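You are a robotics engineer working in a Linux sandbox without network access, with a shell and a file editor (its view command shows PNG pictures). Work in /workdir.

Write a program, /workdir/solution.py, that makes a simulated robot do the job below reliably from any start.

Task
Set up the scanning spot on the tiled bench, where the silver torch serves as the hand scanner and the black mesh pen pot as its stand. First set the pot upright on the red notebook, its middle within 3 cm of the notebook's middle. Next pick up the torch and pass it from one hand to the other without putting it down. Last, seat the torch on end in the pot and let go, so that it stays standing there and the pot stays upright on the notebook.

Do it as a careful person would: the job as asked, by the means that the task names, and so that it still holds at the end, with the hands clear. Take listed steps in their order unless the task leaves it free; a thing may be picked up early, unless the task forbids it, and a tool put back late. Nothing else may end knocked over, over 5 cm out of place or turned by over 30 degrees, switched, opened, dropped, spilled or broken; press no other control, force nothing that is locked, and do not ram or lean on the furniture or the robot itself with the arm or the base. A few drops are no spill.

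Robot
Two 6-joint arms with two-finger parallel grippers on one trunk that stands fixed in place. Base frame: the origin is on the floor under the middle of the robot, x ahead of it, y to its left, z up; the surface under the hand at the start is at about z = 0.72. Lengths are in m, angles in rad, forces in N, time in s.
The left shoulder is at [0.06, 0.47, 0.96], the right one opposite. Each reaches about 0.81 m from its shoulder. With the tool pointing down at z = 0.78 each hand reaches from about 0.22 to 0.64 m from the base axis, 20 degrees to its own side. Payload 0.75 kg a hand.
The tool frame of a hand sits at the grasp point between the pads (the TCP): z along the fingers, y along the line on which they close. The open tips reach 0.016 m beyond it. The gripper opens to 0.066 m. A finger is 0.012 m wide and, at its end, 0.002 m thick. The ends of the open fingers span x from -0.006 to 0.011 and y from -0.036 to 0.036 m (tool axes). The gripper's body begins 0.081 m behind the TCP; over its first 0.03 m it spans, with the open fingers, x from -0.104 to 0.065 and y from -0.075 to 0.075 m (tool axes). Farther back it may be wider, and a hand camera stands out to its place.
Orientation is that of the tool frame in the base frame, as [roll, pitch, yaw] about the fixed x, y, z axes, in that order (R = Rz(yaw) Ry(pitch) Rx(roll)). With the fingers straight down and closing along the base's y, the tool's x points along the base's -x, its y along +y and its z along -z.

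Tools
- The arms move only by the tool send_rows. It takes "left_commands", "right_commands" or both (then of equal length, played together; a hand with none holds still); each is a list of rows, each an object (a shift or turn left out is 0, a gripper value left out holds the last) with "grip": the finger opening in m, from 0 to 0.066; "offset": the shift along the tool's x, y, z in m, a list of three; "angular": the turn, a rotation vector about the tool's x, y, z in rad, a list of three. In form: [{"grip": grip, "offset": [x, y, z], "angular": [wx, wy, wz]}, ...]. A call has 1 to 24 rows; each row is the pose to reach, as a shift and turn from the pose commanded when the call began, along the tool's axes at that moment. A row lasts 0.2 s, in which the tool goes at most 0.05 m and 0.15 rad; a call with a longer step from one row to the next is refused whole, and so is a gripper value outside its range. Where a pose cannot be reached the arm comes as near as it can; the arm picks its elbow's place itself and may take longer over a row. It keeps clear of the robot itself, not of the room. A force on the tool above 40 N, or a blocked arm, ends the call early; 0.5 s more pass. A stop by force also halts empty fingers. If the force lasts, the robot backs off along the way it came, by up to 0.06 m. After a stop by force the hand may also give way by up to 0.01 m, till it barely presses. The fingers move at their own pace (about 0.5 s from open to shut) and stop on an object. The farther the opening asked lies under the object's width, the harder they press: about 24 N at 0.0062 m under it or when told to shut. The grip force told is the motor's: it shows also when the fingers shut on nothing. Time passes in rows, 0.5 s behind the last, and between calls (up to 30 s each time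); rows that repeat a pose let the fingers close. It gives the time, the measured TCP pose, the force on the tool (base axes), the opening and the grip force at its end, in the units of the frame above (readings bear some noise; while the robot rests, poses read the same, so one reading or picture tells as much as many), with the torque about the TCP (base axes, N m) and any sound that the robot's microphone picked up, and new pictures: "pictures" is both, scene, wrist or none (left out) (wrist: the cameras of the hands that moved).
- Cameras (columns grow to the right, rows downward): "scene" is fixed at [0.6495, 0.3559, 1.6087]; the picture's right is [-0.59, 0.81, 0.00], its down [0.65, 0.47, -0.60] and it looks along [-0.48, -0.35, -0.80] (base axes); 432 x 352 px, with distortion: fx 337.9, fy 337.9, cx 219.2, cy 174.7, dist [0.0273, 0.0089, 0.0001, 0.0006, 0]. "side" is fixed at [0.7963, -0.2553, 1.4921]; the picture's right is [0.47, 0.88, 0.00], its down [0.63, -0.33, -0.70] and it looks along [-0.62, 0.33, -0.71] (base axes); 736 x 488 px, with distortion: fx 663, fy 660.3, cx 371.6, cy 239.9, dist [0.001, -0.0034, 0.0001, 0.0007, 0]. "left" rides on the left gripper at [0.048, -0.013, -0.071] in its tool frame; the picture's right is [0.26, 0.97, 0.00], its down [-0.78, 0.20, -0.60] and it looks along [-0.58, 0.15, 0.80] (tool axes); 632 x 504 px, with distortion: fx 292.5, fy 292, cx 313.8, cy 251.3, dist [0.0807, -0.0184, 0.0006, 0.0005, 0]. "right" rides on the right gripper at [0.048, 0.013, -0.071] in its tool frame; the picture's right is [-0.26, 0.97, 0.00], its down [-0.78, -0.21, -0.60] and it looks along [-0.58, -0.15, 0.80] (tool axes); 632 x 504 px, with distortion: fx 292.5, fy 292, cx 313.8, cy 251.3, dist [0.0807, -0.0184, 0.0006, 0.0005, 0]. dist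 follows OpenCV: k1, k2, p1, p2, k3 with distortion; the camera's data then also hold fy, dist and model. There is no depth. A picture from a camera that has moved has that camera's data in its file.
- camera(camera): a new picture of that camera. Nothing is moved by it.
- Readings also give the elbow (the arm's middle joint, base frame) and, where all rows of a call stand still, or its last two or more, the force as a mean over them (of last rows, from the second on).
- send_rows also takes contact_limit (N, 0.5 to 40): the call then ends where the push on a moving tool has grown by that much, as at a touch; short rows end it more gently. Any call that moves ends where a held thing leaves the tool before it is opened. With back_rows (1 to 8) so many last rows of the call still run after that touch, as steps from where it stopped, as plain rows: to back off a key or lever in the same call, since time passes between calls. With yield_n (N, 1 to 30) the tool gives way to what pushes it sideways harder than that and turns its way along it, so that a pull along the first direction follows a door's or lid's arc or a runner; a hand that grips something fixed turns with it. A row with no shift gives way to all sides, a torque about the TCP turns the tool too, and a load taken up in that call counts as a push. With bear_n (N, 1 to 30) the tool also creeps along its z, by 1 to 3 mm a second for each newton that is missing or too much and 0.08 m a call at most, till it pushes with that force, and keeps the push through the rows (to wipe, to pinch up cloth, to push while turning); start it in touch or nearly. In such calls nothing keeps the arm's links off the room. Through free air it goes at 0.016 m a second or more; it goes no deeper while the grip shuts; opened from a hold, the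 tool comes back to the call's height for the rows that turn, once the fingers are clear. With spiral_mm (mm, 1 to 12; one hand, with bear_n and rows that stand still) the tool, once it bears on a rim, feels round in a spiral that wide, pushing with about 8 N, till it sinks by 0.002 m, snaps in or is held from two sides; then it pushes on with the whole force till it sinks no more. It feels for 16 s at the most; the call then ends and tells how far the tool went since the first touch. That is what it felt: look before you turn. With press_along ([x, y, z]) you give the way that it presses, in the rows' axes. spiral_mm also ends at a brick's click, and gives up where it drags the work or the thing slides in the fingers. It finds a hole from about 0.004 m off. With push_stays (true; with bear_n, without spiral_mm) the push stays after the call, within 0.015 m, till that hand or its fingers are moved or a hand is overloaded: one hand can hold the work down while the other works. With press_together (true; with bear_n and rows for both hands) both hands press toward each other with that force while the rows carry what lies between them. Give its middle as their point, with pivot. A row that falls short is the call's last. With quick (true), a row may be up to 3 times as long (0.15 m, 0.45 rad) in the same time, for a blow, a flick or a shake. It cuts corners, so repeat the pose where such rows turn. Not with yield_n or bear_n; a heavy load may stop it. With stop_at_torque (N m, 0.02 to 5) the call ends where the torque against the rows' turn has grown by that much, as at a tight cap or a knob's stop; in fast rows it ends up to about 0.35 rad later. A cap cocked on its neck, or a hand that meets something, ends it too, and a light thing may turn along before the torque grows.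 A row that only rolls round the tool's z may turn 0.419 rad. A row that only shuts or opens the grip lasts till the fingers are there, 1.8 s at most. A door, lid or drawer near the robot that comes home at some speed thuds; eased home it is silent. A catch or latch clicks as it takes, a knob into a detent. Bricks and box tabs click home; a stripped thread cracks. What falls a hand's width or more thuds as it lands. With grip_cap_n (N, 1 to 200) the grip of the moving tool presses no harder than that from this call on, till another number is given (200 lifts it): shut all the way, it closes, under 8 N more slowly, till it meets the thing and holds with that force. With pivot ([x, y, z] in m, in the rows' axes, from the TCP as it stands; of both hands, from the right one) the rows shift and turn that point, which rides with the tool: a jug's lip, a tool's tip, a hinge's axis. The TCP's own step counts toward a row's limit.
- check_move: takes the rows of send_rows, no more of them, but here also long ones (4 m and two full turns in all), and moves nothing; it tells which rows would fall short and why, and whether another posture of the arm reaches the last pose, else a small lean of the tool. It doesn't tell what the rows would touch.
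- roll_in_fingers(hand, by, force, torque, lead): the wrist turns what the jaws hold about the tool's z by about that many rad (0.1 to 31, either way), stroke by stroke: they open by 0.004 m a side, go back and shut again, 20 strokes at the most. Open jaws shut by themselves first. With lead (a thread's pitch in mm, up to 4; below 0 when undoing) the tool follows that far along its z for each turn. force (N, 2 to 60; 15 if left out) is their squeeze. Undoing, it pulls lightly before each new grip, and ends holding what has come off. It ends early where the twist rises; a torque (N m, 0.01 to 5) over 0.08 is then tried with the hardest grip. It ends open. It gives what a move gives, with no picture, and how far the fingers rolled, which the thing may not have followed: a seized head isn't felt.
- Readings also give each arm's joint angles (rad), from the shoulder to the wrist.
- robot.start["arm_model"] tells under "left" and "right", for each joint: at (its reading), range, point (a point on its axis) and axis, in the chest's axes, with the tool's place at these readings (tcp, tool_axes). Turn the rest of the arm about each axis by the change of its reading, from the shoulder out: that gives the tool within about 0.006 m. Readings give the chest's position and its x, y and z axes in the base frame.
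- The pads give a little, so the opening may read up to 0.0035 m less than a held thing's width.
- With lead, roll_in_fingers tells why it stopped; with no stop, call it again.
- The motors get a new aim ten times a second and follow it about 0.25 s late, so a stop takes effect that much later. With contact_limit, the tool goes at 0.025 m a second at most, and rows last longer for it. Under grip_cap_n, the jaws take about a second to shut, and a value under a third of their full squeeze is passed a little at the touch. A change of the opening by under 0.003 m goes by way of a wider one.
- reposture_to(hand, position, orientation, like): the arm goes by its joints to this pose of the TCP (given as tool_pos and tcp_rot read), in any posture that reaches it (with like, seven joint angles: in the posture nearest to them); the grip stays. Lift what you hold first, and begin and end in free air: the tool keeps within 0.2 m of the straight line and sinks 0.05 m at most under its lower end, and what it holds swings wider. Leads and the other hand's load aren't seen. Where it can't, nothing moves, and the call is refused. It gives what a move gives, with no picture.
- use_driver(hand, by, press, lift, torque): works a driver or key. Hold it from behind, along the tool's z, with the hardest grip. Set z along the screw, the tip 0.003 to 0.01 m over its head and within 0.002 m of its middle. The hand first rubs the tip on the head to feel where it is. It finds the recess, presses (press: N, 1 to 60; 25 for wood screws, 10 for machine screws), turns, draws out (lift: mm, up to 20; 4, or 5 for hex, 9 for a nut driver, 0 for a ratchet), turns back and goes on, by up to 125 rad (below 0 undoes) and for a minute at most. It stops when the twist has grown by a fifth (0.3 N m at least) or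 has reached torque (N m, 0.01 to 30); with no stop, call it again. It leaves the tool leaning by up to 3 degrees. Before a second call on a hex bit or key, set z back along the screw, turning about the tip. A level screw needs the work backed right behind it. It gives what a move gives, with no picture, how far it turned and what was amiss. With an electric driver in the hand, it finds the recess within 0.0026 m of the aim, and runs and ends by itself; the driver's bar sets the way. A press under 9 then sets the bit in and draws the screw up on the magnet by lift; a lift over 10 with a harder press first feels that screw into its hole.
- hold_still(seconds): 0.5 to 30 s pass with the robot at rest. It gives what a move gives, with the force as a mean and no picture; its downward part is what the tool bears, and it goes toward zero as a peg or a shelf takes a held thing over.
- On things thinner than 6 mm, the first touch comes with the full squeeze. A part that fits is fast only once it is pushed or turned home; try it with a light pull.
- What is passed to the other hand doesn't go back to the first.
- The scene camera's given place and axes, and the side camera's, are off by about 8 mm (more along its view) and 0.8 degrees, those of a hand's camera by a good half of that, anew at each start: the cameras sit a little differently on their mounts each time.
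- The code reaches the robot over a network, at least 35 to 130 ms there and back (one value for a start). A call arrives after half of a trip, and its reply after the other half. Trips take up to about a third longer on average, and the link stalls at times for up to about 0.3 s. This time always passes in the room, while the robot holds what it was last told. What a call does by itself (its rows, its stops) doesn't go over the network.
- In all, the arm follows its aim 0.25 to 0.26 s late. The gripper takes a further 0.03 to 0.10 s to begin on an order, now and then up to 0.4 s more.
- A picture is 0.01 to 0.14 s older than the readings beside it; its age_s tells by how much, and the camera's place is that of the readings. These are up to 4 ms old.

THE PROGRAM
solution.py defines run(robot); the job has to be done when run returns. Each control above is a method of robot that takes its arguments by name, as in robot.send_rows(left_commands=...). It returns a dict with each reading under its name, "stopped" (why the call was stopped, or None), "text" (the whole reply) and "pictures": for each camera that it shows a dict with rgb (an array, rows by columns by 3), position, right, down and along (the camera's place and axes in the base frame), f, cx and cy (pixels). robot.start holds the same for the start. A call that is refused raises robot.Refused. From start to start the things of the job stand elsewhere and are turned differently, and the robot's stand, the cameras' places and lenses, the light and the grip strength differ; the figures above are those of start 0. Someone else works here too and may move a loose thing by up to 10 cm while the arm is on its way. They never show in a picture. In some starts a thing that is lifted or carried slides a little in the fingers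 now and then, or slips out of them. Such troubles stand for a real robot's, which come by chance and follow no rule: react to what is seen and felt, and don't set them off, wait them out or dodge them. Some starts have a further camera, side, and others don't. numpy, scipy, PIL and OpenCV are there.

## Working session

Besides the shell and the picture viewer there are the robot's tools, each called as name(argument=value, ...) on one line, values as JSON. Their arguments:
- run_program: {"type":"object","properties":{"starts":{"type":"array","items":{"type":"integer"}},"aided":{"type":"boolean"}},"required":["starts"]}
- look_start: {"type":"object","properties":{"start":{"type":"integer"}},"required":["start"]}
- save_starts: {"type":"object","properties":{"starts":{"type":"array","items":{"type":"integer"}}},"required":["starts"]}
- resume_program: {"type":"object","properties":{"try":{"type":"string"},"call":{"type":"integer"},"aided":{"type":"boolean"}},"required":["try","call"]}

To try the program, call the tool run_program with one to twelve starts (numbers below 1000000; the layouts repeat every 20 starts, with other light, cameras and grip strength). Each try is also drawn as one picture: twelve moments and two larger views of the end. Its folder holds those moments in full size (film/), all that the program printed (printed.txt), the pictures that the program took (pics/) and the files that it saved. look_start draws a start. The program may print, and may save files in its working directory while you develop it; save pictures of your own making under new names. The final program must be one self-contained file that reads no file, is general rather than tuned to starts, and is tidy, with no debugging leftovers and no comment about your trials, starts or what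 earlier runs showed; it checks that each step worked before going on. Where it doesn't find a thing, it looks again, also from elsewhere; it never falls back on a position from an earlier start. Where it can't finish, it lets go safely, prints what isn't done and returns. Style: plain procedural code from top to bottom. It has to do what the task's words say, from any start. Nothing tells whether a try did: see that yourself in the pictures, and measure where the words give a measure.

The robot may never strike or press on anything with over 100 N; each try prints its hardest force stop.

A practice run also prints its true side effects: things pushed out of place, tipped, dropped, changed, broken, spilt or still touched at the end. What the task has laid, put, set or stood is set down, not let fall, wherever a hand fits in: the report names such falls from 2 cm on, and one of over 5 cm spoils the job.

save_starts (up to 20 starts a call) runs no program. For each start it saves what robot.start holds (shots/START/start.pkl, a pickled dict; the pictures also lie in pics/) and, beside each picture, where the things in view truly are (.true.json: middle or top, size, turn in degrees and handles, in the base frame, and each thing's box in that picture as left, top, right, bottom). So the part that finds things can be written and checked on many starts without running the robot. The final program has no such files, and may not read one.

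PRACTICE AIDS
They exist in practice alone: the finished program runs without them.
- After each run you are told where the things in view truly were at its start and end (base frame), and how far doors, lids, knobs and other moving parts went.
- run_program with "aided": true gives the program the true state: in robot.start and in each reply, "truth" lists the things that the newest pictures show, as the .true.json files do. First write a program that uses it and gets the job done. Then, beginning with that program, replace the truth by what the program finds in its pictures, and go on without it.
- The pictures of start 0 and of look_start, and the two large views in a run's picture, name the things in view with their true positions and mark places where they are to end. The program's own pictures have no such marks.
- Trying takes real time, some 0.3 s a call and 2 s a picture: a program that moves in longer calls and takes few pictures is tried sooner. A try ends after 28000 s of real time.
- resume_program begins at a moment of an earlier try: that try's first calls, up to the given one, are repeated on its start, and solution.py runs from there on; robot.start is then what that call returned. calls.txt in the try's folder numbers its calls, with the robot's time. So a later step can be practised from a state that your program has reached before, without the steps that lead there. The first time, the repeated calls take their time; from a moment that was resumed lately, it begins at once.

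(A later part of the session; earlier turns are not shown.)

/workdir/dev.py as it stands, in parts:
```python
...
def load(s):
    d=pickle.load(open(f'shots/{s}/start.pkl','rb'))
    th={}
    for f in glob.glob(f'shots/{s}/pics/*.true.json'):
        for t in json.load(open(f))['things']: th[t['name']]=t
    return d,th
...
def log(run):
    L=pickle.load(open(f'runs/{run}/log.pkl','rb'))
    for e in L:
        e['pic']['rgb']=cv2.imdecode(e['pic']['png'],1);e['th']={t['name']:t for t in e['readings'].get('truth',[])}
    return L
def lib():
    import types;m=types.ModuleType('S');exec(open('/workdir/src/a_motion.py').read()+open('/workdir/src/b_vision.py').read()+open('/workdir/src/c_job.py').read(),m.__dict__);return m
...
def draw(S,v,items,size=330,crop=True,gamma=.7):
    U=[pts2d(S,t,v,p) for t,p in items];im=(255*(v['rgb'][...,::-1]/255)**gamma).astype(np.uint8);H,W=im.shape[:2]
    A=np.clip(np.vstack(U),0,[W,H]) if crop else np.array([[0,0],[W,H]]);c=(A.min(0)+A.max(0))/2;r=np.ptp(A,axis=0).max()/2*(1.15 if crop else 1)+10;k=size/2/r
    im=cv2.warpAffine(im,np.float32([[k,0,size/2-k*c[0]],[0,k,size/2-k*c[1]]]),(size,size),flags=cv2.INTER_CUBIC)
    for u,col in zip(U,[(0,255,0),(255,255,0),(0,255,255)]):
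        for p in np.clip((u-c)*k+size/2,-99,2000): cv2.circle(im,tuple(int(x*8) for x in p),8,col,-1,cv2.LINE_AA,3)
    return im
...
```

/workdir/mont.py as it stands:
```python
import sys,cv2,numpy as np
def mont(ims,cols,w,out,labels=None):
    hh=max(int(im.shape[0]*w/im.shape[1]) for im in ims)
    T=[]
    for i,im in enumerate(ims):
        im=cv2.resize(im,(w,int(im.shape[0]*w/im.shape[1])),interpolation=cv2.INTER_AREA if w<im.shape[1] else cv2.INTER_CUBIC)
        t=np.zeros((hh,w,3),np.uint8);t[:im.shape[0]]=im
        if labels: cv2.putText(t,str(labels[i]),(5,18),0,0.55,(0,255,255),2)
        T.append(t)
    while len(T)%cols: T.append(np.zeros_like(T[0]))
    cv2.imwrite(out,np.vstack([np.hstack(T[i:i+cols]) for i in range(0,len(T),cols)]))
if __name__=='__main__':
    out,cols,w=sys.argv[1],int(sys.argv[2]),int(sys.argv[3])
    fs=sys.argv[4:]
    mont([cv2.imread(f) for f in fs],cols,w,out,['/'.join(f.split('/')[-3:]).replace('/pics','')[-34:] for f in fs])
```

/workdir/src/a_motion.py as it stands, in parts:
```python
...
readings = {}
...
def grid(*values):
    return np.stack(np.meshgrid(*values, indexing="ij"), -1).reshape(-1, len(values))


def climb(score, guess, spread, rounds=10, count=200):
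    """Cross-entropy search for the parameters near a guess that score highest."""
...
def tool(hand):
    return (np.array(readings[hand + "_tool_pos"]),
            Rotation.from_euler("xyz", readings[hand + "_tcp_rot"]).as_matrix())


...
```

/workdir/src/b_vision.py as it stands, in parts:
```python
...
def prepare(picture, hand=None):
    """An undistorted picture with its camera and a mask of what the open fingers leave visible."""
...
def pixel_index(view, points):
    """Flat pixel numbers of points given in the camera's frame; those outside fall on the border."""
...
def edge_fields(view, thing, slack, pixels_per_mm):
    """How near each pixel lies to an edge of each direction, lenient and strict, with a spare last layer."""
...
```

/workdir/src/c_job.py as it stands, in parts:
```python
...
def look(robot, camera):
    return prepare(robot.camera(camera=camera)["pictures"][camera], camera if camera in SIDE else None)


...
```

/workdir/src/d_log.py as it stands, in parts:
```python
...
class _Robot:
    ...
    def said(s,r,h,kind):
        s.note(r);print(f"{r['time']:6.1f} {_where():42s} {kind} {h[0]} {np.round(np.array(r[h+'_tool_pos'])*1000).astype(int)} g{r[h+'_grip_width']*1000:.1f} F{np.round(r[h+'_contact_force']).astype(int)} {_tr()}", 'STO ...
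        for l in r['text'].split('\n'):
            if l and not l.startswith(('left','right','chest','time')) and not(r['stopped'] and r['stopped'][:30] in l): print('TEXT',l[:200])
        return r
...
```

run_program(starts=[20,21,25,27], aided=true)

```text
start 20: the program ran to its end; ended at 166 s after 112 calls; force stops 0; side effects: none; picture: runs/007_start20/film.png
truly, at the start (base frame, m): pen pot middle [0.287, -0.212, 0.769], turned -15.0 degrees; notebook middle [0.362, 0.087, 0.726], turned 0.0 degrees; torch middle [0.405, 0.297, 0.742], turned 45.0 degrees; low wooden cupboard middle [1.047, -0.862, 0.95], turned -90.0 degrees; marker pen middle [0.33, 0.429, 0.729], turned 0.0 degrees
truly, at the end (base frame, m): pen pot middle [0.368, 0.1, 0.782], turned 18.0 degrees; notebook middle [0.362, 0.087, 0.726], turned 0.0 degrees; torch middle [0.365, 0.102, 0.819], turned -60.0 degrees; low wooden cupboard middle [1.047, -0.862, 0.95], turned -90.0 degrees; marker pen middle [0.33, 0.429, 0.729], turned 0.0 degrees; first lid wing of the open box middle [0.373, 0.643, 0.819], turned to 6.0 degrees (shut 90.0, open 0.0); tuck flap of the open box middle [0.383, 0.73, 0.884], turned to 4.0 degrees (shut 90.0, open 0.0)
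truly, parts that move: first lid wing of the open box turns from 90 (shut) to 0 (open) degrees: 6 at the start, 6 to 6 on the way, 6 at the end; tuck flap of the open box turns from 90 (shut) to 0 (open) degrees: 4 at the start, 4 to 4 on the way, 4 at the end; first side wall of the open box turns from 90 (shut) to 0 (open) degrees: 90 at the start, 90 to 90 on the way, 90 at the end; first back ear of the open box turns from 90 (shut) to 0 (open) degrees: 90 at the start, 90 to 90 on the way, 90 at the end; lid of the open box turns from 90 (shut) to -10 (open) degrees: -8 at the start, -8 to -8 on the way, -8 at the end; rim fold of the open box turns from 90 (shut) to 0 (open) degrees: 90 at the start, 90 to 90 on the way, 90 at the end; back wall of the open box turns from 90 (shut) to 0 (open) degrees: 90 at the start, 90 to 90 on the way, 90 at the end; front wall of the open box turns from 90 (shut) to 0 (open) degrees: 90 at the start, 90 to 90 on the way, 90 at the end
Trying again: the pot is not where it was.
Done.

start 21: the program ran to its end; ended at 149 s after 107 calls; force stops 0; side effects: none; picture: runs/007_start21/film.png
truly, at the start (base frame, m): pen pot middle [0.396, -0.203, 0.769], turned -86.0 degrees; notebook middle [0.305, 0.031, 0.726], turned 6.0 degrees; torch middle [0.296, 0.343, 0.742], turned -158.0 degrees; low wooden cupboard middle [1.047, -0.762, 0.95], turned -90.0 degrees; marker pen middle [0.33, 0.439, 0.729], turned 0.0 degrees; striped cushion middle [0.68, 0.093, 0.75]
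truly, at the end (base frame, m): pen pot middle [0.306, 0.041, 0.782], turned -49.0 degrees; notebook middle [0.305, 0.031, 0.726], turned 6.0 degrees; torch middle [0.304, 0.045, 0.819], turned -63.0 degrees; low wooden cupboard middle [1.047, -0.762, 0.95], turned -90.0 degrees; marker pen middle [0.33, 0.439, 0.729], turned 0.0 degrees
truly, parts that move: first side wall of the open box turns from 90 (shut) to 0 (open) degrees: 90 at the start, 90 to 90 on the way, 90 at the end; first side wall of the second blank turns from 90 (shut) to 0 (open) degrees: -0 at the start, -0 to -0 on the way, -0 at the end
Done.

start 25: the program ran to its end; ended at 133 s after 93 calls; force stops 0; side effects: none; picture: runs/007_start25/film.png
truly, at the start (base frame, m): pen pot middle [0.333, -0.203, 0.769], turned -131.0 degrees; notebook middle [0.428, 0.008, 0.726], turned 99.0 degrees; torch middle [0.629, 0.206, 0.742], turned 176.0 degrees; low wooden cupboard middle [0.237, -1.173, 0.95], turned -135.0 degrees
truly, at the end (base frame, m): pen pot middle [0.423, 0.028, 0.782], turned -134.0 degrees; notebook middle [0.428, 0.008, 0.726], turned 99.0 degrees; torch middle [0.413, 0.027, 0.819], turned -29.0 degrees; low wooden cupboard middle [0.237, -1.173, 0.95], turned -135.0 degrees; striped cushion middle [0.582, -0.309, 0.75]
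truly, parts that move: first lid wing of the open box turns from 90 (shut) to 0 (open) degrees: 6 at the start, 6 to 6 on the way, 6 at the end; first side wall of the open box turns from 90 (shut) to 0 (open) degrees: 90 at the start, 90 to 90 on the way, 90 at the end; front wall of the open box turns from 90 (shut) to 0 (open) degrees: 90 at the start, 90 to 90 on the way, 90 at the end; back wall of the open box turns from 90 (shut) to 0 (open) degrees: 90 at the start, 90 to 90 on the way, 90 at the end; first front ear of the open box turns from 90 (shut) to 0 (open) degrees: 90 at the start, 90 to 90 on the way, 90 at the end; tuck flap of the open box turns from 90 (shut) to 0 (open) degrees: 4 at the start, 4 to 4 on the way, 4 at the end; lid of the open box turns from 90 (shut) to -10 (open) degrees: -8 at the start, -8 to -8 on the way, -8 at the end; rim fold of the open box turns from 90 (shut) to 0 (open) degrees: 90 at the start, 90 to 90 on the way, 90 at the end
Done.

start 27: the program ran to its end; ended at 254 s after 179 calls; force stops 3, the hardest at 40 N; side effects: none; picture: runs/007_start27/film.png
truly, at the start (base frame, m): pen pot middle [0.424, -0.123, 0.769], turned -58.0 degrees; notebook middle [0.47, 0.059, 0.726], turned -99.0 degrees; torch middle [0.441, 0.236, 0.742], turned 33.0 degrees; low wooden cupboard middle [1.197, -0.912, 0.95], turned -90.0 degrees; marker pen middle [0.48, 0.386, 0.729], turned 0.0 degrees
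truly, at the end (base frame, m): pen pot middle [0.468, 0.061, 0.782], turned -47.0 degrees; notebook middle [0.476, 0.078, 0.726], turned -93.0 degrees; torch middle [0.462, 0.064, 0.819], turned -55.0 degrees; low wooden cupboard middle [1.197, -0.912, 0.95], turned -90.0 degrees; marker pen middle [0.48, 0.386, 0.729], turned 0.0 degrees; first side wall of the open box middle [0.465, 0.608, 0.748], turned to 90.0 degrees (shut 90.0, open 0.0)
truly, parts that move: first side wall of the open box turns from 90 (shut) to 0 (open) degrees: 90 at the start, 90 to 90 on the way, 90 at the end; first lid wing of the open box turns from 90 (shut) to 0 (open) degrees: 6 at the start, 6 to 6 on the way, 6 at the end; tuck flap of the open box turns from 90 (shut) to 0 (open) degrees: 4 at the start, 4 to 4 on the way, 4 at the end; lid of the open box turns from 90 (shut) to -10 (open) degrees: -8 at the start, -8 to -8 on the way, -8 at the end; rim fold of the open box turns from 90 (shut) to 0 (open) degrees: 90 at the start, 90 to 90 on the way, 90 at the end; locking flap of the open box turns from 90 (shut) to 0 (open) degrees: 90 at the start, 90 to 90 on the way, 90 at the end; back wall of the open box turns from 90 (shut) to 0 (open) degrees: 90 at the start, 90 to 90 on the way, 90 at the end
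 2, the hardest at 40 N
TEXT stops so far: 2, the hardest at 40 N
TEXT stops so far: 2, the hardest at 40 N
TEXT stops so far: 2, the hardest at 40 N
TEXT stops so far: 2, the hardest at 40 N
TEXT stops so far: 2, the hardest at 40 N
TEXT stops so far: 2, the hardest at 40 N
TEXT stops so far: 2, the hardest at 40 N
TEXT stops so far: 2, the hardest at 40 N
TEXT stops so far: 2, the hardest at 40 N
TEXT stops so far: 2, the hardest at 40 N
TEXT stops so far: 2, the hardest at 40 N
TEXT stops so far: 2, the hardest at 40 N
TEXT stops so far: 2, the hardest at 40 N
TEXT stops so far: 2, the hardest at 40 N
TEXT stops so far: 2, the hardest at 40 N
TEXT stops so far: 2, the hardest at 40 N
TEXT stops so far: 2, the hardest at 40 N
TEXT stops so far: 2, the hardest at 40 N
TEXT stops so far: 2, the hardest at 40 N
 182.9 STOP stopped in row 2 (left hand): the force on the tool passed its limit at 40 N (the readings are from after
TEXT stops so far: 3, the hardest at 40 N
TEXT stops so far: 3, the hardest at 40 N
TEXT stops so far: 3, the hardest at 40 N
TEXT stops so far: 3, the hardest at 40 N
TEXT stops so far: 3, the hardest at 40 N
TEXT stops so far: 3, the hardest at 40 N
TEXT stops so far: 3, the hardest at 40 N
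TEXT stops so far: 3, the hardest at 40 N
TEXT stops so far: 3, the hardest at 40 N
TEXT stops so far: 3, the hardest at 40 N
TEXT stops so far: 3, the hardest at 40 N
TEXT stops so far: 3, the hardest at 40 N
TEXT stops so far: 3, the hardest at 40 N
TEXT stops so far: 3, the hardest at 40 N
TEXT stops so far: 3, the hardest at 40 N
TEXT stops so far: 3, the hardest at 40 N
TEXT stops so far: 3, the hardest at 40 N
TEXT stops so far: 3, the hardest at 40 N
TEXT stops so far: 3, the hardest at 40 N
TEXT stops so far: 3, the hardest at 40 N
TEXT stops so far: 3, the hardest at 40 N
TEXT stops so far: 3, the hardest at 40 N
TEXT stops so far: 3, the hardest at 40 N
TEXT stops so far: 3, the hardest at 40 N
TEXT stops so far: 3, the hardest at 40 N
TEXT stops so far: 3, the hardest at 40 N
TEXT stops so far: 3, the hardest at 40 N
TEXT stops so far: 3, the hardest at 40 N
TEXT stops so far: 3, the hardest at 40 N
TEXT stops so far: 3, the hardest at 40 N
TEXT stops so far: 3, the hardest at 40 N
TEXT stops so far: 3, the hardest at 40 N
TEXT stops so far: 3, the hardest at 40 N
TEXT stops so far: 3, the hardest at 40 N
TEXT stops so far: 3, the hardest at 40 N
TEXT stops so far: 3, the hardest at 40 N
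TEXT stops so far: 3, the hardest at 40 N
Done.
```

```bash
cd /workdir && sed -i "s/('left','right','chest','time'))/('left','right','chest','time','stops so far'))/" src/d_log.py; cat > show.sh <<'E'
#!/bin/sh
grep -v 'stops so far' /workdir/runs/$1/out.txt | sed 's/  */ /g; s/\[ /[/g; s/set_pot/SP/; s/pick_torch/PT/; s/pass_torch/PA/; s/seat_torch/ST/' | cut -c1-${2:-170}
E
chmod +x show.sh; ./show.sh 007_start27 | head -150 | cut -c1-150
```

```text
 FIT #0 scene SP>find notebook 0.88 [478 47 746] [-0.99 0.16 0.03] err [8 -12 20]
 FIT #1 side SP>find notebook 0.92 [478 62 735] [-0.99 0.15 -0.01] err [8 3 9]
 2.8 SP>find>park>travel repo r [408 -342 1093] g65.9 F[16 6 8] p[424 -123 769]t0 t[441 236 742]t0 
 4.5 SP>find>look_at>travel repo l [424 131 984] g65.9 F[-14 12 -4] p[424 -123 769]t0 t[441 236 742]t0 
 FIT #2 left SP>find>look_at notebook 0.87 [464 64 721] [-0.98 0.2 0.02] err [-6 5 -5]
 FIT #3 scene SP>find pot 0.55 [427 -123 776] [0.05 -0.02 1. ] err [3 0 7]
 FIT #4 side SP>find pot 0.73 [432 -116 769] [0.01 0.04 1. ] err [8 7 0]
 9.4 SP>find>park>travel repo l [408 341 1095] g65.9 F[14 -5 6] p[424 -123 769]t0 t[441 236 742]t0 
 10.9 SP>find>look_at>travel repo r [379 -187 1028] g65.9 F[-13 -11 -5] p[424 -123 769]t0 t[441 236 742]t0 
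 FIT #5 right SP>find>look_at pot 0.68 [407 -124 769] [0.04 -0.03 1. ] err [-17 -1 0]
 PLAN plan_pinch [np.float64(4.371), 'left', array([1. , 0.611, 0.349])]
 PLAN plan_pinch [np.float64(2.753), 'right', array([1. , 0.524, 0.524])]
 13.6 SP>line_up>travel repo r [359 -153 917] g65.9 F[2 2 7] p[424 -123 769]t0 t[441 236 742]t0 
 15.1 SP>line_up>settle rows r [360 -153 876] g65.9 F[3 1 7] p[424 -123 769]t0 t[441 236 742]t0 
 FIT #6 right SP>line_up pot 0.45 [414 -125 762] [0.04 -0.05 1. ] err [-10 -2 -7]
 17.3 SP>line_up>settle rows r [369 -143 836] g65.8 F[-11 -9 9] p[426 -121 769]t0 t[441 236 742]t0 
 FIT #7 right SP>line_up pot 0.37 [417 -124 762] [0.04 -0.05 1. ] err [-9 -3 -7]
 19.8 SP>settle rows r [397 -107 833] g65.9 F[1 4 -1] p[455 -84 769]t0 t[441 236 742]t0 STOP stopped in row 4 (right hand): the force on the tool pass
 21.4 SP>grip rows r [399 -108 836] g0.2 F[4 2 1] p[455 -84 769]t0 t[441 236 742]t0 
 23.1 SP>grip rows r [398 -109 836] g66.0 F[0 0 2] p[455 -84 769]t0 t[441 236 742]t0 
Trying again: the right hand has missed the pot.
 24.9 withdraw rows l [392 348 1178] g65.9 F[-14 6 -15] p[455 -84 769]t0 t[441 236 742]t0 
 26.7 withdraw rows r [382 -147 897] g66.0 F[13 12 -6] p[455 -84 769]t0 t[441 236 742]t0 
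 FIT #8 scene SP>find notebook 0.86 [476 49 743] [0.99 -0.15 -0.03] err [6 -10 17]
 FIT #9 side SP>find notebook 0.92 [479 63 735] [-0.99 0.15 -0.01] err [9 4 9]
 29.7 SP>find>park>travel repo r [405 -343 1087] g66.0 F[1 0 -10] p[455 -84 769]t0 t[441 236 742]t0 
 31.3 SP>find>look_at>travel repo l [428 130 990] g65.9 F[3 -3 6] p[455 -84 769]t0 t[441 236 742]t0 
 FIT #10 left SP>find>look_at notebook 0.85 [464 65 720] [0.98 -0.19 -0.02] err [-6 6 -6]
 FIT #11 scene SP>find pot 0.73 [458 -85 777] [0.04 -0.01 1. ] err [3 -1 8]
 FIT #12 side SP>find pot 0.76 [464 -75 771] [0.01 0.03 1. ] err [9 9 2]
 35.4 SP>find>park>travel repo l [408 341 1094] g65.9 F[14 -7 6] p[455 -84 769]t0 t[441 236 742]t0 
 37.0 SP>find>look_at>travel repo r [412 -147 1028] g66.0 F[-14 -14 -7] p[455 -84 769]t0 t[441 236 742]t0 
 FIT #13 right SP>find>look_at pot 0.64 [438 -86 770] [0.03 -0.03 1. ] err [-17 -2 1]
 PLAN plan_pinch [np.float64(2.841), 'left', array([1. , 0.524, 0.349])]
 PLAN plan_pinch [np.float64(2.598), 'right', array([1. , 0.524, 0.349])]
 40.0 SP>line_up>travel repo r [385 -109 897] g66.0 F[14 12 -3] p[455 -84 769]t0 t[441 236 742]t0 
 41.2 SP>line_up>settle rows r [389 -105 892] g66.0 F[6 5 5] p[455 -84 769]t0 t[441 236 742]t0 
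 42.2 SP>line_up>settle rows r [386 -106 881] g66.0 F[-1 -1 4] p[455 -84 769]t0 t[441 236 742]t0 
 FIT #14 right SP>line_up pot 0.46 [444 -87 761] [0.03 -0.04 1. ] err [-11 -3 -8]
 44.5 SP>line_up>settle rows r [397 -97 834] g65.8 F[-12 -11 7] p[458 -82 769]t0 t[441 236 742]t0 
 FIT #15 right SP>line_up pot 0.35 [449 -86 761] [0.04 -0.04 1. ] err [-9 -4 -8]
 47.2 SP>settle rows r [430 -63 831] g66.1 F[0 -1 2] p[492 -47 769]t0 t[441 236 742]t0 STOP stopped in row 4 (right hand): the force on the tool passe
 48.8 SP>grip rows r [431 -64 832] g0.0 F[-3 -2 -1] p[490 -47 769]t0 t[441 236 742]t0 
 50.4 SP>grip rows r [430 -62 832] g65.9 F[0 1 0] p[494 -48 769]t0 t[441 236 742]t0 
Trying again: the right hand has missed the pot.
 52.2 withdraw rows l [392 349 1179] g65.9 F[-13 5 -16] p[494 -48 769]t0 t[441 236 742]t0 
 54.0 withdraw rows r [410 -99 893] g65.9 F[14 13 -6] p[494 -48 769]t0 t[441 236 742]t0 
 FIT #16 scene SP>find notebook 0.84 [478 64 740] [1. -0.08 -0.04] err [4 -8 14]
 FIT #17 side SP>find notebook 0.90 [484 78 739] [1. -0.08 0.02] err [10 6 13]
 57.0 SP>find>park>travel repo r [405 -342 1087] g65.9 F[-1 0 -11] p[494 -48 769]t0 t[441 236 742]t0 
 58.6 SP>find>look_at>travel repo l [432 146 990] g65.9 F[4 -3 7] p[494 -48 769]t0 t[441 236 742]t0 
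 FIT #18 left SP>find>look_at notebook 0.84 [468 78 721] [0.99 -0.13 -0.02] err [-6 6 -5]
 FIT #19 scene SP>find pot 0.67 [496 -48 775] [0.03 -0.03 1. ] err [2 0 6]
 FIT #20 side SP>find pot 0.71 [502 -39 771] [0.01 0.03 1. ] err [8 9 2]
 63.3 SP>find>park>travel repo l [408 342 1094] g65.9 F[14 -4 6] p[494 -48 769]t0 t[441 236 742]t0 
 65.0 SP>find>look_at>travel repo r [444 -115 1024] g65.9 F[-17 -16 -8] p[494 -48 769]t0 t[441 236 742]t0 
 FIT #21 right SP>find>look_at pot 0.64 [477 -51 769] [0.03 -0.03 1. ] err [-17 -3 0]
 PLAN plan_pinch [np.float64(2.458), 'left', array([1. , 0.524, 0.349])]
 PLAN plan_pinch [np.float64(3.496), 'right', array([1. , 0.611, 0.349])]
 67.4 SP>park>travel repo r [408 -341 1094] g65.9 F[15 6 6] p[494 -48 769]t0 t[441 236 742]t0 
 69.3 SP>line_up>travel repo l [460 8 906] g65.9 F[-13 18 -1] p[494 -48 769]t0 t[441 236 742]t0 
 70.5 SP>line_up>settle rows l [466 -2 883] g65.9 F[2 -1 5] p[494 -48 769]t0 t[441 236 742]t0 
 71.5 SP>line_up>settle rows l [462 2 873] g65.9 F[6 -8 5] p[494 -48 769]t0 t[441 236 742]t0 
 FIT #22 left SP>line_up pot 0.40 [505 -38 753] [0. -0.03 1. ] err [11 10 -16]
 73.8 SP>line_up>settle rows l [497 8 826] g65.9 F[-16 16 4] p[494 -48 769]t0 t[441 236 742]t0 
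 FIT #23 left SP>line_up pot 0.31 [506 -41 754] [-0.02 -0. 1. ] err [12 7 -15]
 76.2 SP>settle rows l [526 -9 791] g65.8 F[-19 22 6] p[494 -48 769]t0 t[441 236 742]t0 
 77.2 SP>settle rows l [527 -10 790] g65.8 F[-19 22 8] p[494 -48 769]t0 t[441 236 742]t0 
 78.3 SP>settle rows l [527 -10 790] g65.8 F[-6 8 8] p[494 -48 769]t0 t[441 236 742]t0 
 79.9 SP>grip rows l [526 -10 790] g10.7 F[-10 11 8] p[493 -42 771]t3 t[441 236 742]t0 
 81.8 SP>settle rows l [519 -1 792] g6.3 F[22 -24 -10] p[495 -41 776]t9 t[441 236 742]t0 
 83.7 SP>settle rows l [524 -4 825] g6.3 F[2 0 -9] p[500 -45 809]t11 t[441 236 742]t0 
 84.7 SP>settle rows l [524 -7 831] g6.3 F[0 0 -8] p[501 -48 815]t11 t[441 236 742]t0 
 86.9 SP>settle rows l [484 106 852] g6.2 F[14 -16 -6] p[462 62 838]t13 t[441 236 742]t0 
 87.9 SP>settle rows l [484 112 849] g6.2 F[12 -13 -4] p[463 68 834]t13 t[441 236 742]t0 
 89.0 SP>settle rows l [484 113 848] g6.2 F[2 -3 -3] p[462 69 833]t12 t[441 236 742]t0 
 90.6 SP>pot_offset>look_at>travel repo r [383 -60 995] g65.9 F[-12 -16 -3] p[462 69 833]t12 t[441 236 742]t0 
 FIT #24 right SP>pot_offset>look_at notebook 0.85 [461 68 728] [0.99 -0.11 -0.05] err [-15 -10 2]
 FIT #24 right SP>pot_offset>look_at pot 0.49 [453 62 827] [-0.06 0.15 0.99] err [-9 -7 -6]
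 PLAN pot_offset [0.003 -0.004 0. ]
 92.8 SP>settle rows l [484 115 846] g6.2 F[3 -4 5] p[463 71 831]t13 t[441 236 742]t0 
 93.8 SP>settle rows l [481 116 835] g6.2 F[3 -4 5] p[460 71 820]t12 t[441 236 742]t0 
 94.8 SP rows l [479 117 824] g6.2 F[2 -2 4] p[458 73 808]t12 t[441 236 742]t0 
 97.0 SP>touch_down rows l [480 116 805] g6.2 F[-1 -2 9] p[458 72 789]t12 t[441 236 742]t0 
 99.3 SP>touch_down rows l [481 116 805] g6.2 F[0 0 6] p[458 71 789]t13 t[441 236 742]t0 
 100.7 SP rows l [481 117 804] g40.4 F[-5 5 6] p[456 65 787]t8 t[441 236 742]t0 
 102.5 SP rows l [476 122 868] g40.2 F[-3 3 -9] p[455 80 782]t0 t[441 236 742]t0 
 104.0 SP rows l [476 121 870] g66.0 F[6 -6 -6] p[455 80 782]t0 t[441 236 742]t0 
 106.0 SP>park>travel repo l [405 343 1088] g66.0 F[-1 0 -9] p[455 80 782]t0 t[441 236 742]t0 
 107.1 SP>pot_offset>look_at>travel repo r [383 -54 994] g65.9 F[-12 -17 -7] p[455 80 782]t0 t[441 236 742]t0 
 FIT #25 right SP>pot_offset>look_at notebook 0.84 [460 66 730] [0.99 -0.1 -0.05] err [-16 -12 4]
 FIT #25 right SP>pot_offset>look_at pot 0.59 [443 72 777] [0.04 -0.03 1. ] err [-12 -8 -5]
 PLAN pot_offset [-0.02 0.007 0. ]
Trying again: the pot is not on the middle of the notebook.
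 110.1 withdraw rows l [389 350 1180] g66.0 F[-11 4 -15] p[455 80 782]t0 t[441 236 742]t0 
 111.9 withdraw rows r [369 -72 1055] g65.9 F[0 -1 -10] p[455 80 782]t0 t[441 236 742]t0 
 FIT #26 scene SP>find notebook 0.83 [482 68 743] [-1. 0.04 0.03] err [6 -10 17]
 FIT #27 side SP>find notebook 0.83 [484 81 734] [-1. 0.06 -0. ] err [8 3 8]
 114.6 SP>find>park>travel repo r [408 -341 1094] g65.9 F[15 6 7] p[455 80 782]t0 t[441 236 742]t0 
 116.1 SP>find>look_at>travel repo l [432 148 990] g66.0 F[3 -2 6] p[455 80 782]t0 t[441 236 742]t0 
 FIT #28 left SP>find>look_at notebook 0.82 [470 84 721] [1. -0.1 -0.02] err [-6 6 -5]
 FIT #29 scene SP>find pot 0.66 [456 77 786] [0.03 -0.01 1. ] err [1 -3 4]
 FIT #30 side SP>find pot 0.69 [463 86 783] [-0. 0.02 1. ] err [8 6 1]
 120.3 SP>find>look_at>travel repo l [412 153 1010] g66.0 F[-2 3 -10] p[455 80 782]t0 t[441 236 742]t0 
 FIT #31 left SP>find>look_at pot 0.48 [453 83 762] [0.03 -0.03 1. ] err [-2 3 -20]
 PLAN plan_pinch [np.float64(0.023), 'left', array([1. , 0. , 0.175])]
 PLAN plan_pinch [np.float64(4.187), 'right', array([1. , 0.698, 0.175])]
 122.5 SP>park>travel repo l [408 341 1095] g66.0 F[14 -5 6] p[455 80 782]t0 t[441 236 742]t0 
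 124.2 SP>pot_offset>look_at>travel repo r [371 -57 994] g65.9 F[-13 -15 -4] p[455 80 782]t0 t[441 236 742]t0 
 FIT #32 right SP>pot_offset>look_at notebook 0.85 [460 65 729] [0.99 -0.1 -0.06] err [-16 -13 3]
 FIT #32 right SP>pot_offset>look_at pot 0.62 [442 71 777] [0.03 -0.04 1. ] err [-13 -9 -5]
 PLAN pot_offset [-0.019 0.007 0. ]
 127.0 SP>park>travel repo r [408 -341 1093] g65.9 F[15 5 6] p[455 80 782]t0 t[441 236 742]t0 
 128.9 SP>line_up>travel repo l [472 118 919] g66.0 F[-21 18 -4] p[455 80 782]t0 t[441 236 742]t0 
 130.3 SP>line_up>settle rows l [478 111 892] g66.0 F[7 -5 6] p[455 80 782]t0 t[441 236 742]t0 
 131.3 SP>line_up>settle rows l [474 115 883] g66.0 F[2 -2 1] p[455 80 782]t0 t[441 236 742]t0 
 FIT #33 left SP>line_up pot 0.38 [456 86 767] [0.02 -0.01 1. ] err [1 6 -15]
 133.3 SP>line_up>settle rows l [478 116 854] g66.0 F[5 -5 7] p[455 80 782]t0 t[441 236 742]t0 
 FIT #34 left SP>line_up pot 0.36 [457 86 768] [0.02 0. 1. ] err [2 6 -14]
 135.7 SP>settle rows l [479 117 800] g66.0 F[6 -5 4] p[455 80 782]t0 t[441 236 742]t0 
 137.2 SP>grip rows l [480 118 799] g2.4 F[14 -12 10] p[456 82 783]t1 t[441 236 742]t0 
 139.1 SP>settle rows l [471 124 816] g2.4 F[-2 3 -9] p[447 89 800]t3 t[441 236 742]t0 
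 140.7 SP>settle rows l [479 117 845] g2.4 F[-3 3 -10] p[455 82 829]t1 t[441 236 742]t0 
 141.7 SP>settle rows l [493 112 866] g2.4 F[-20 16 -3] p[470 76 850]t3 t[441 236 742]t0 
 142.9 SP>settle rows l [492 115 848] g2.4 F[-23 19 -2] p[468 79 831]t1 t[441 236 742]t0 
 144.6 SP>pot_offset>look_at>travel repo r [386 -54 994] g65.9 F[-13 -15 -3] p[469 79 831]t1 t[441 236 742]t0 
 FIT #35 right SP>pot_offset>look_at notebook 0.82 [460 67 729] [-0.99 0.11 0.05] err [-16 -11 3]
 FIT #35 right SP>pot_offset>look_at pot 0.56 [459 70 826] [0.05 -0.02 1. ] err [-10 -9 -5]
 PLAN pot_offset [0.002 0.013 0. ]
 146.8 SP>settle rows l [490 104 832] g2.4 F[-18 16 0] p[466 69 816]t2 t[441 236 742]t0 
 147.8 SP rows l [489 102 826] g2.3 F[-10 9 2] p[465 66 810]t2 t[441 236 742]t0 
 150.1 SP>touch_down rows l [491 99 807] g2.3 F[5 -4 4] p[467 63 791]t2 t[441 236 742]t0 
 152.3 SP>touch_down rows l [492 98 799] g2.3 F[11 -10 9] p[468 62 783]t1 t[441 236 742]t0 
 154.5 SP>touch_down rows l [492 98 799] g2.3 F[11 -9 8] p[468 62 783]t1 t[441 236 742]t0 
 155.9 SP rows l [492 99 797] g40.4 F[-3 2 3] p[468 61 782]t0 t[441 236 742]t0 
 157.8 SP rows l [486 103 859] g40.4 F[-4 4 -9] p[468 61 782]t0 t[441 236 742]t0 
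 159.2 SP rows l [487 103 860] g66.2 F[-3 3 -7] p[468 61 782]t0 t[441 236 742]t0 
 161.2 SP>park>travel repo l [407 343 1094] g66.2 F[12 -6 8] p[468 61 782]t0 t[441 236 742]t0 
 162.4 SP>pot_offset>look_at>travel repo r [384 -59 979] g65.9 F[14 19 3] p[468 61 782]t0 t[441 236 742]t0 
 FIT #36 right SP>pot_offset>look_at notebook 0.85 [462 66 730] [-0.99 0.1 0.06] err [-14 -12 4]
 FIT #36 right SP>pot_offset>look_at pot 0.60 [456 53 777] [0.04 -0.03 1. ] err [-12 -8 -5]
 PLAN pot_offset [-0.009 -0.013 0. ]
 FIT #37 scene PT>find torch 0.57 [433 236 739] [0.84 0.54 0.06] err [-8 0 -3]
 FIT #38 side PT>find torch 0.56 [440 231 730] [0.82 0.56 0.1 ] err [-1 -5 -12]
 169.6 PT>find>park>travel repo r [408 -342 1093] g65.9 F[16 7 7] p[468 61 782]t0 t[441 236 742]t0 
 171.0 PT>find>look_at>travel repo l [370 292 993] g66.2 F[8 -4 5] p[468 61 782]t0 t[441 236 742]t0 
 FIT #39 left PT>find>look_at torch 0.63 [439 237 716] [0.86 0.51 0.03] err [-2 1 -26]
 PLAN plan_clasp [np.float64(0.085), 'left', array([0.009, 3.142, 0. , 0. ])]
 PLAN plan_clasp [np.float64(181.711), 'right', array([-0.011, 0. , 0.873, 0.436])]
 174.7 PT>line_up>travel repo l [441 246 854] g66.2 F[-13 9 0] p[468 61 782]t0 t[441 236 742]t0 
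```

```bash
cd /workdir && ./show.sh 007_start27 | sed -n '151,166p' | cut -c1-150; cat > t8.py <<'E'
from dev import *
S=lib();L=log('007_start27')
ims=[]
for i in(6,7,24,35):
    e=L[i];v=S.prepare(e['pic'],e['cam']);ims.append(draw(S,v,[f[:2] for f in e['fits'] if f[0]=='pot'],640,crop=False,gamma=.45))
for r in('007_start20','007_start21'):
    e=[e for e in log(r) if e['tag']=='seat_torch>look_by_pot'][0];ims.append((255*(e['pic']['rgb'][184:,:320,::-1]/255)**.4).astype(np.uint8))
mont(ims,3,640,'v/a.png')
E
python t8.py
```

```text
 176.0 PT>line_up>settle rows l [452 239 824] g66.2 F[4 -2 5] p[468 61 782]t0 t[441 236 742]t0 
 177.0 PT>line_up>settle rows l [447 240 820] g66.2 F[4 -2 4] p[468 61 782]t0 t[441 236 742]t0 
 FIT #40 left PT>line_up torch 0.42 [437 240 727] [0.86 0.51 0. ] err [-4 4 -15]
 179.4 PT>line_up>settle rows l [444 244 778] g66.2 F[4 -2 5] p[468 61 782]t0 t[441 236 742]t0 
 FIT #41 left PT>line_up torch 0.41 [437 239 726] [0.85 0.52 0.03] err [-4 3 -16]
 181.8 PT>settle rows l [443 245 737] g66.2 F[-9 5 20] p[468 61 782]t0 t[441 236 742]t0 
 182.9 PT>settle rows l [443 245 737] g66.2 F[6 -4 4] p[468 61 782]t0 t[441 236 742]t0 STOP stopped in row 2 (left hand): the force on the tool passed
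 185.2 PT>touch_down rows l [443 245 737] g66.2 F[5 -3 7] p[468 61 782]t0 t[441 236 742]t0 
 186.6 PT>grip rows l [444 245 737] g25.7 F[-8 6 2] p[468 61 782]t0 t[439 238 742]t2 
 189.2 PT rows l [441 247 896] g25.7 F[-2 3 -11] p[468 61 782]t0 t[438 240 902]t0 
 192.6 PA>travel repo l [560 37 1091] g25.7 F[-2 5 -8] p[468 61 782]t0 t[546 31 1101]t74 
refused 1.1767209483895957
 194.1 PA>travel repo l [507 -38 992] g25.7 F[4 -4 4] p[468 61 782]t0 t[485 -46 1001]t83 
 195.5 PA>travel repo l [402 -78 913] g25.7 F[3 -5 3] p[468 61 782]t0 t[385 -78 923]t93 
 196.5 PA>settle rows l [400 -78 914] g25.7 F[5 -7 0] p[468 61 782]t0 t[384 -78 924]t94 
 197.5 PA>settle rows l [400 -79 914] g25.7 F[5 -5 -6] p[468 61 782]t0 t[383 -78 924]t94 
```

View /workdir/v/a.png

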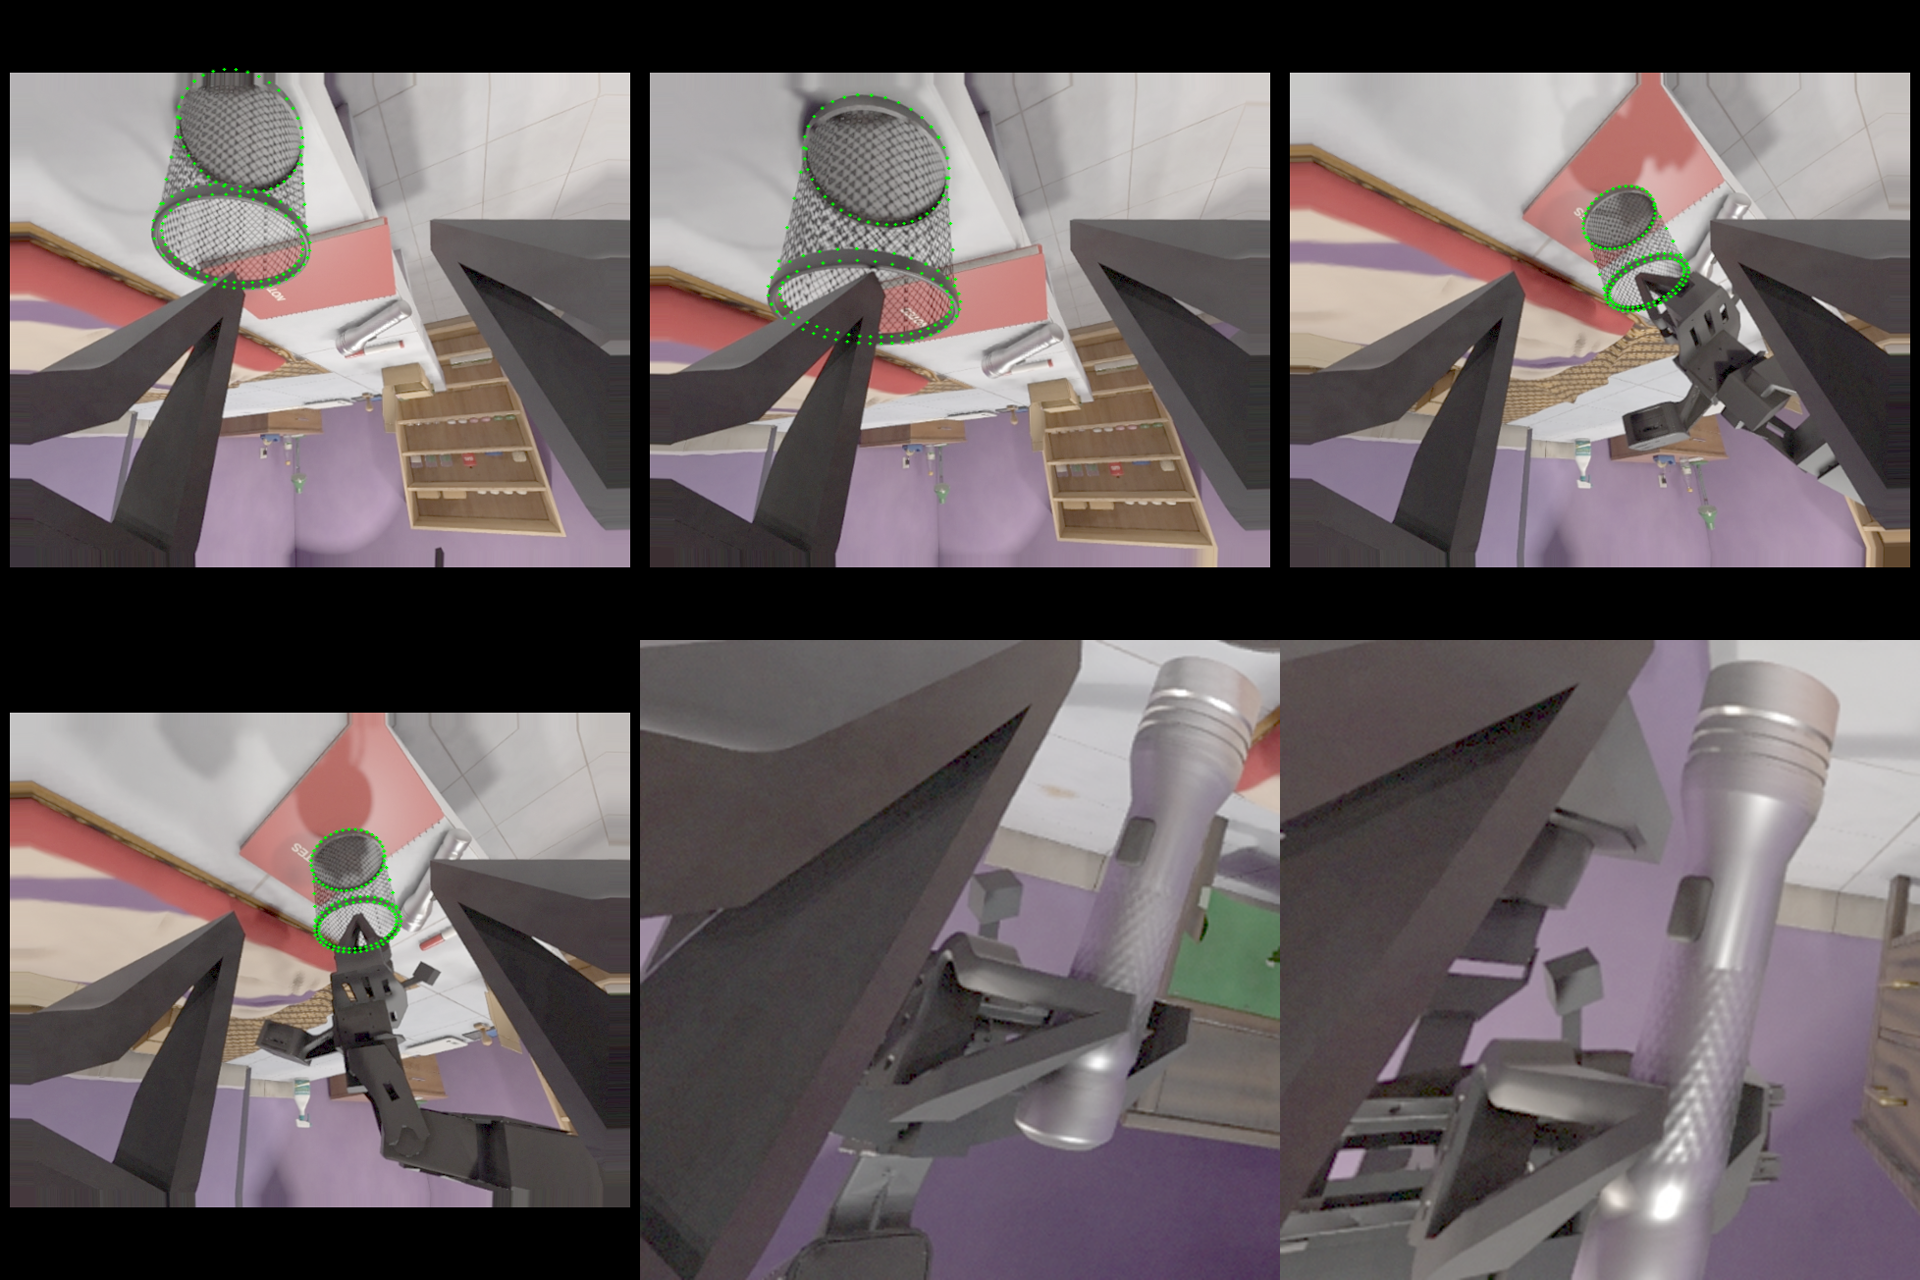

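```bash
cd /workdir && cat > t9.py <<'E'
from dev import *
S=lib();D=[]
def add(name,pic,h,rd):
    S.readings.update(rd);v=S.prepare(pic);p,R=S.tool(h);v['place']=(v['place']-p)@R;v['axes']=v['axes']@R
    f=S.edge_fields(v,'fingers',10,1).astype(np.float16);v['rgb']=v['rgb'].astype(np.uint8);D.append((name,v,f))
for s in range(16):
    d,th=load(s)
    for h in S.SIDE: add(f'{s}{h[0]}',d['pictures'][h],h,d)
def model(m):
    P1=np.array([-.006+m[4],.033,.016]);P2=np.array([.006+m[5],.033,.016]);P3=P2+[m[6],.002,0]
    segs=[(P1+.05*np.array([-m[0],m[1],-1]),P1,12),(P1,P2,6),(P3,P3+.03*np.array([m[2],m[3],-1]),12)]
    pts=np.vstack([a+np.linspace(.08,.92,n)[:,None]*(b-a) for a,b,n in segs]);tan=np.vstack([np.tile(b-a,(n,1)) for a,b,n in segs])
    return np.vstack([pts,pts*[1,-1,1]]),np.vstack([tan,-tan*[1,-1,1]])
def sc(v,f,pts,tan,shift):
    c=(pts-v['place']-shift[:,None])@v['axes'].T;n=np.cross(tan@v['axes'].T,c)*SG
    way=np.rint(np.arctan2(n[...,1],n[...,0])*16/2/np.pi).astype(int)%16
    return f[way,S.pixel_index(v,c)].astype(np.float32).mean(1)
m=np.array([.3,0,.3,.55,0,0,0]);G=S.grid(*[np.arange(-.018,.0181,.002)]*3)
for SG in(1,-1): print(SG,np.mean([sc(v,f[0],*model(m),G).max() for _,v,f in D[:8]]))
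SG=max((1,-1),key=lambda g:(globals().update(SG=g),np.mean([sc(v,f[0],*model(m),G).max() for _,v,f in D[:8]]))[1])
for it in range(7):
    M=model(m);X=[];lev=int(it>1)
    for _,v,f in D:
        x=G[sc(v,f[0],*M,G).argmax()];x,_=S.climb(lambda s:sc(v,f[0],*M,s),x,[.002]*3,6,120);X.append(S.climb(lambda s:sc(v,f[lev],*M,s),x,[.001]*3,6,120))
    m,s=S.climb(lambda ms:np.array([(lambda M:np.mean([sc(v,f[lev],*M,x[None])[0] for(_,v,f),(x,_) in zip(D,X)]))(model(k)) for k in ms]),m,np.array([.05,.02,.05,.08,.001,.001,.001])*(1 if it<3 else .3),8,96)
    A=np.array([x for x,_ in X]);print(it,m.round(4),round(s,3),'L',(A[::2].mean(0)*1000).round(1),'R',(A[1::2].mean(0)*1000).round(1),(A.std(0)*1000).round(1),flush=True)
ims=[];lab=[]
for(n,v,f),(x,s) in zip(D,X):
    c=(model(m)[0]-v['place']-x)@v['axes'].T;u=(c@v['matrix'].T)[:,:2]/c[:,2:];im=(255*(v['rgb'][...,::-1]/255)**.6).astype(np.uint8)
    for p in u: cv2.circle(im,tuple(int(k) for k in p),2,(0,255,0),-1)
    ims.append(im[90:400,40:600]);lab.append(f'{n} {s:.2f} {(x@v["axes"].T*1000).round().astype(int)}')
mont(ims,6,320,'v/a.png',lab)
E
python t9.py
```

```text
1 0.42830598
-1 0.21285094
0 [ 0.2818  0.0417  0.1822  0.5487  0.0001 -0.      0.0012] 0.482 L [-2.2  0.9 -1. ] R [-1.3 -0.7  1.6] [4.4 5.3 9.3]
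1 [0.3356 0.0705 0.1718 0.5407 0.001  0.     0.0013] 0.572 L [-5.   0.4  6.6] R [-2.3 -0.5  4.3] [3.3 3.3 5.3]
2 [0.3356 0.0705 0.1718 0.5407 0.001  0.     0.0013] 0.514 L [-5.   0.5  6.8] R [-2.2 -0.8  4.2] [3.7 3.2 5.7]
3 [0.3277 0.0724 0.1709 0.5397 0.0009 0.0002 0.0012] 0.526 L [-5.   0.6  6.9] R [-2.6 -0.8  5.3] [3.4 3.2 5.4]
4 [0.3277 0.0724 0.1709 0.5397 0.0009 0.0002 0.0012] 0.54 L [-5.   0.7  6.8] R [-2.5 -0.9  5. ] [3.5 3.2 5.3]
5 [0.3277 0.0724 0.1709 0.5397 0.0009 0.0002 0.0012] 0.528 L [-5.   0.6  6.7] R [-2.4 -0.8  4.9] [3.5 3.2 5.3]
6 [0.3277 0.0724 0.1709 0.5397 0.0009 0.0002 0.0012] 0.537 L [-5.   0.6  6.8] R [-2.5 -0.7  5.1] [3.4 3.1 5.1]
```

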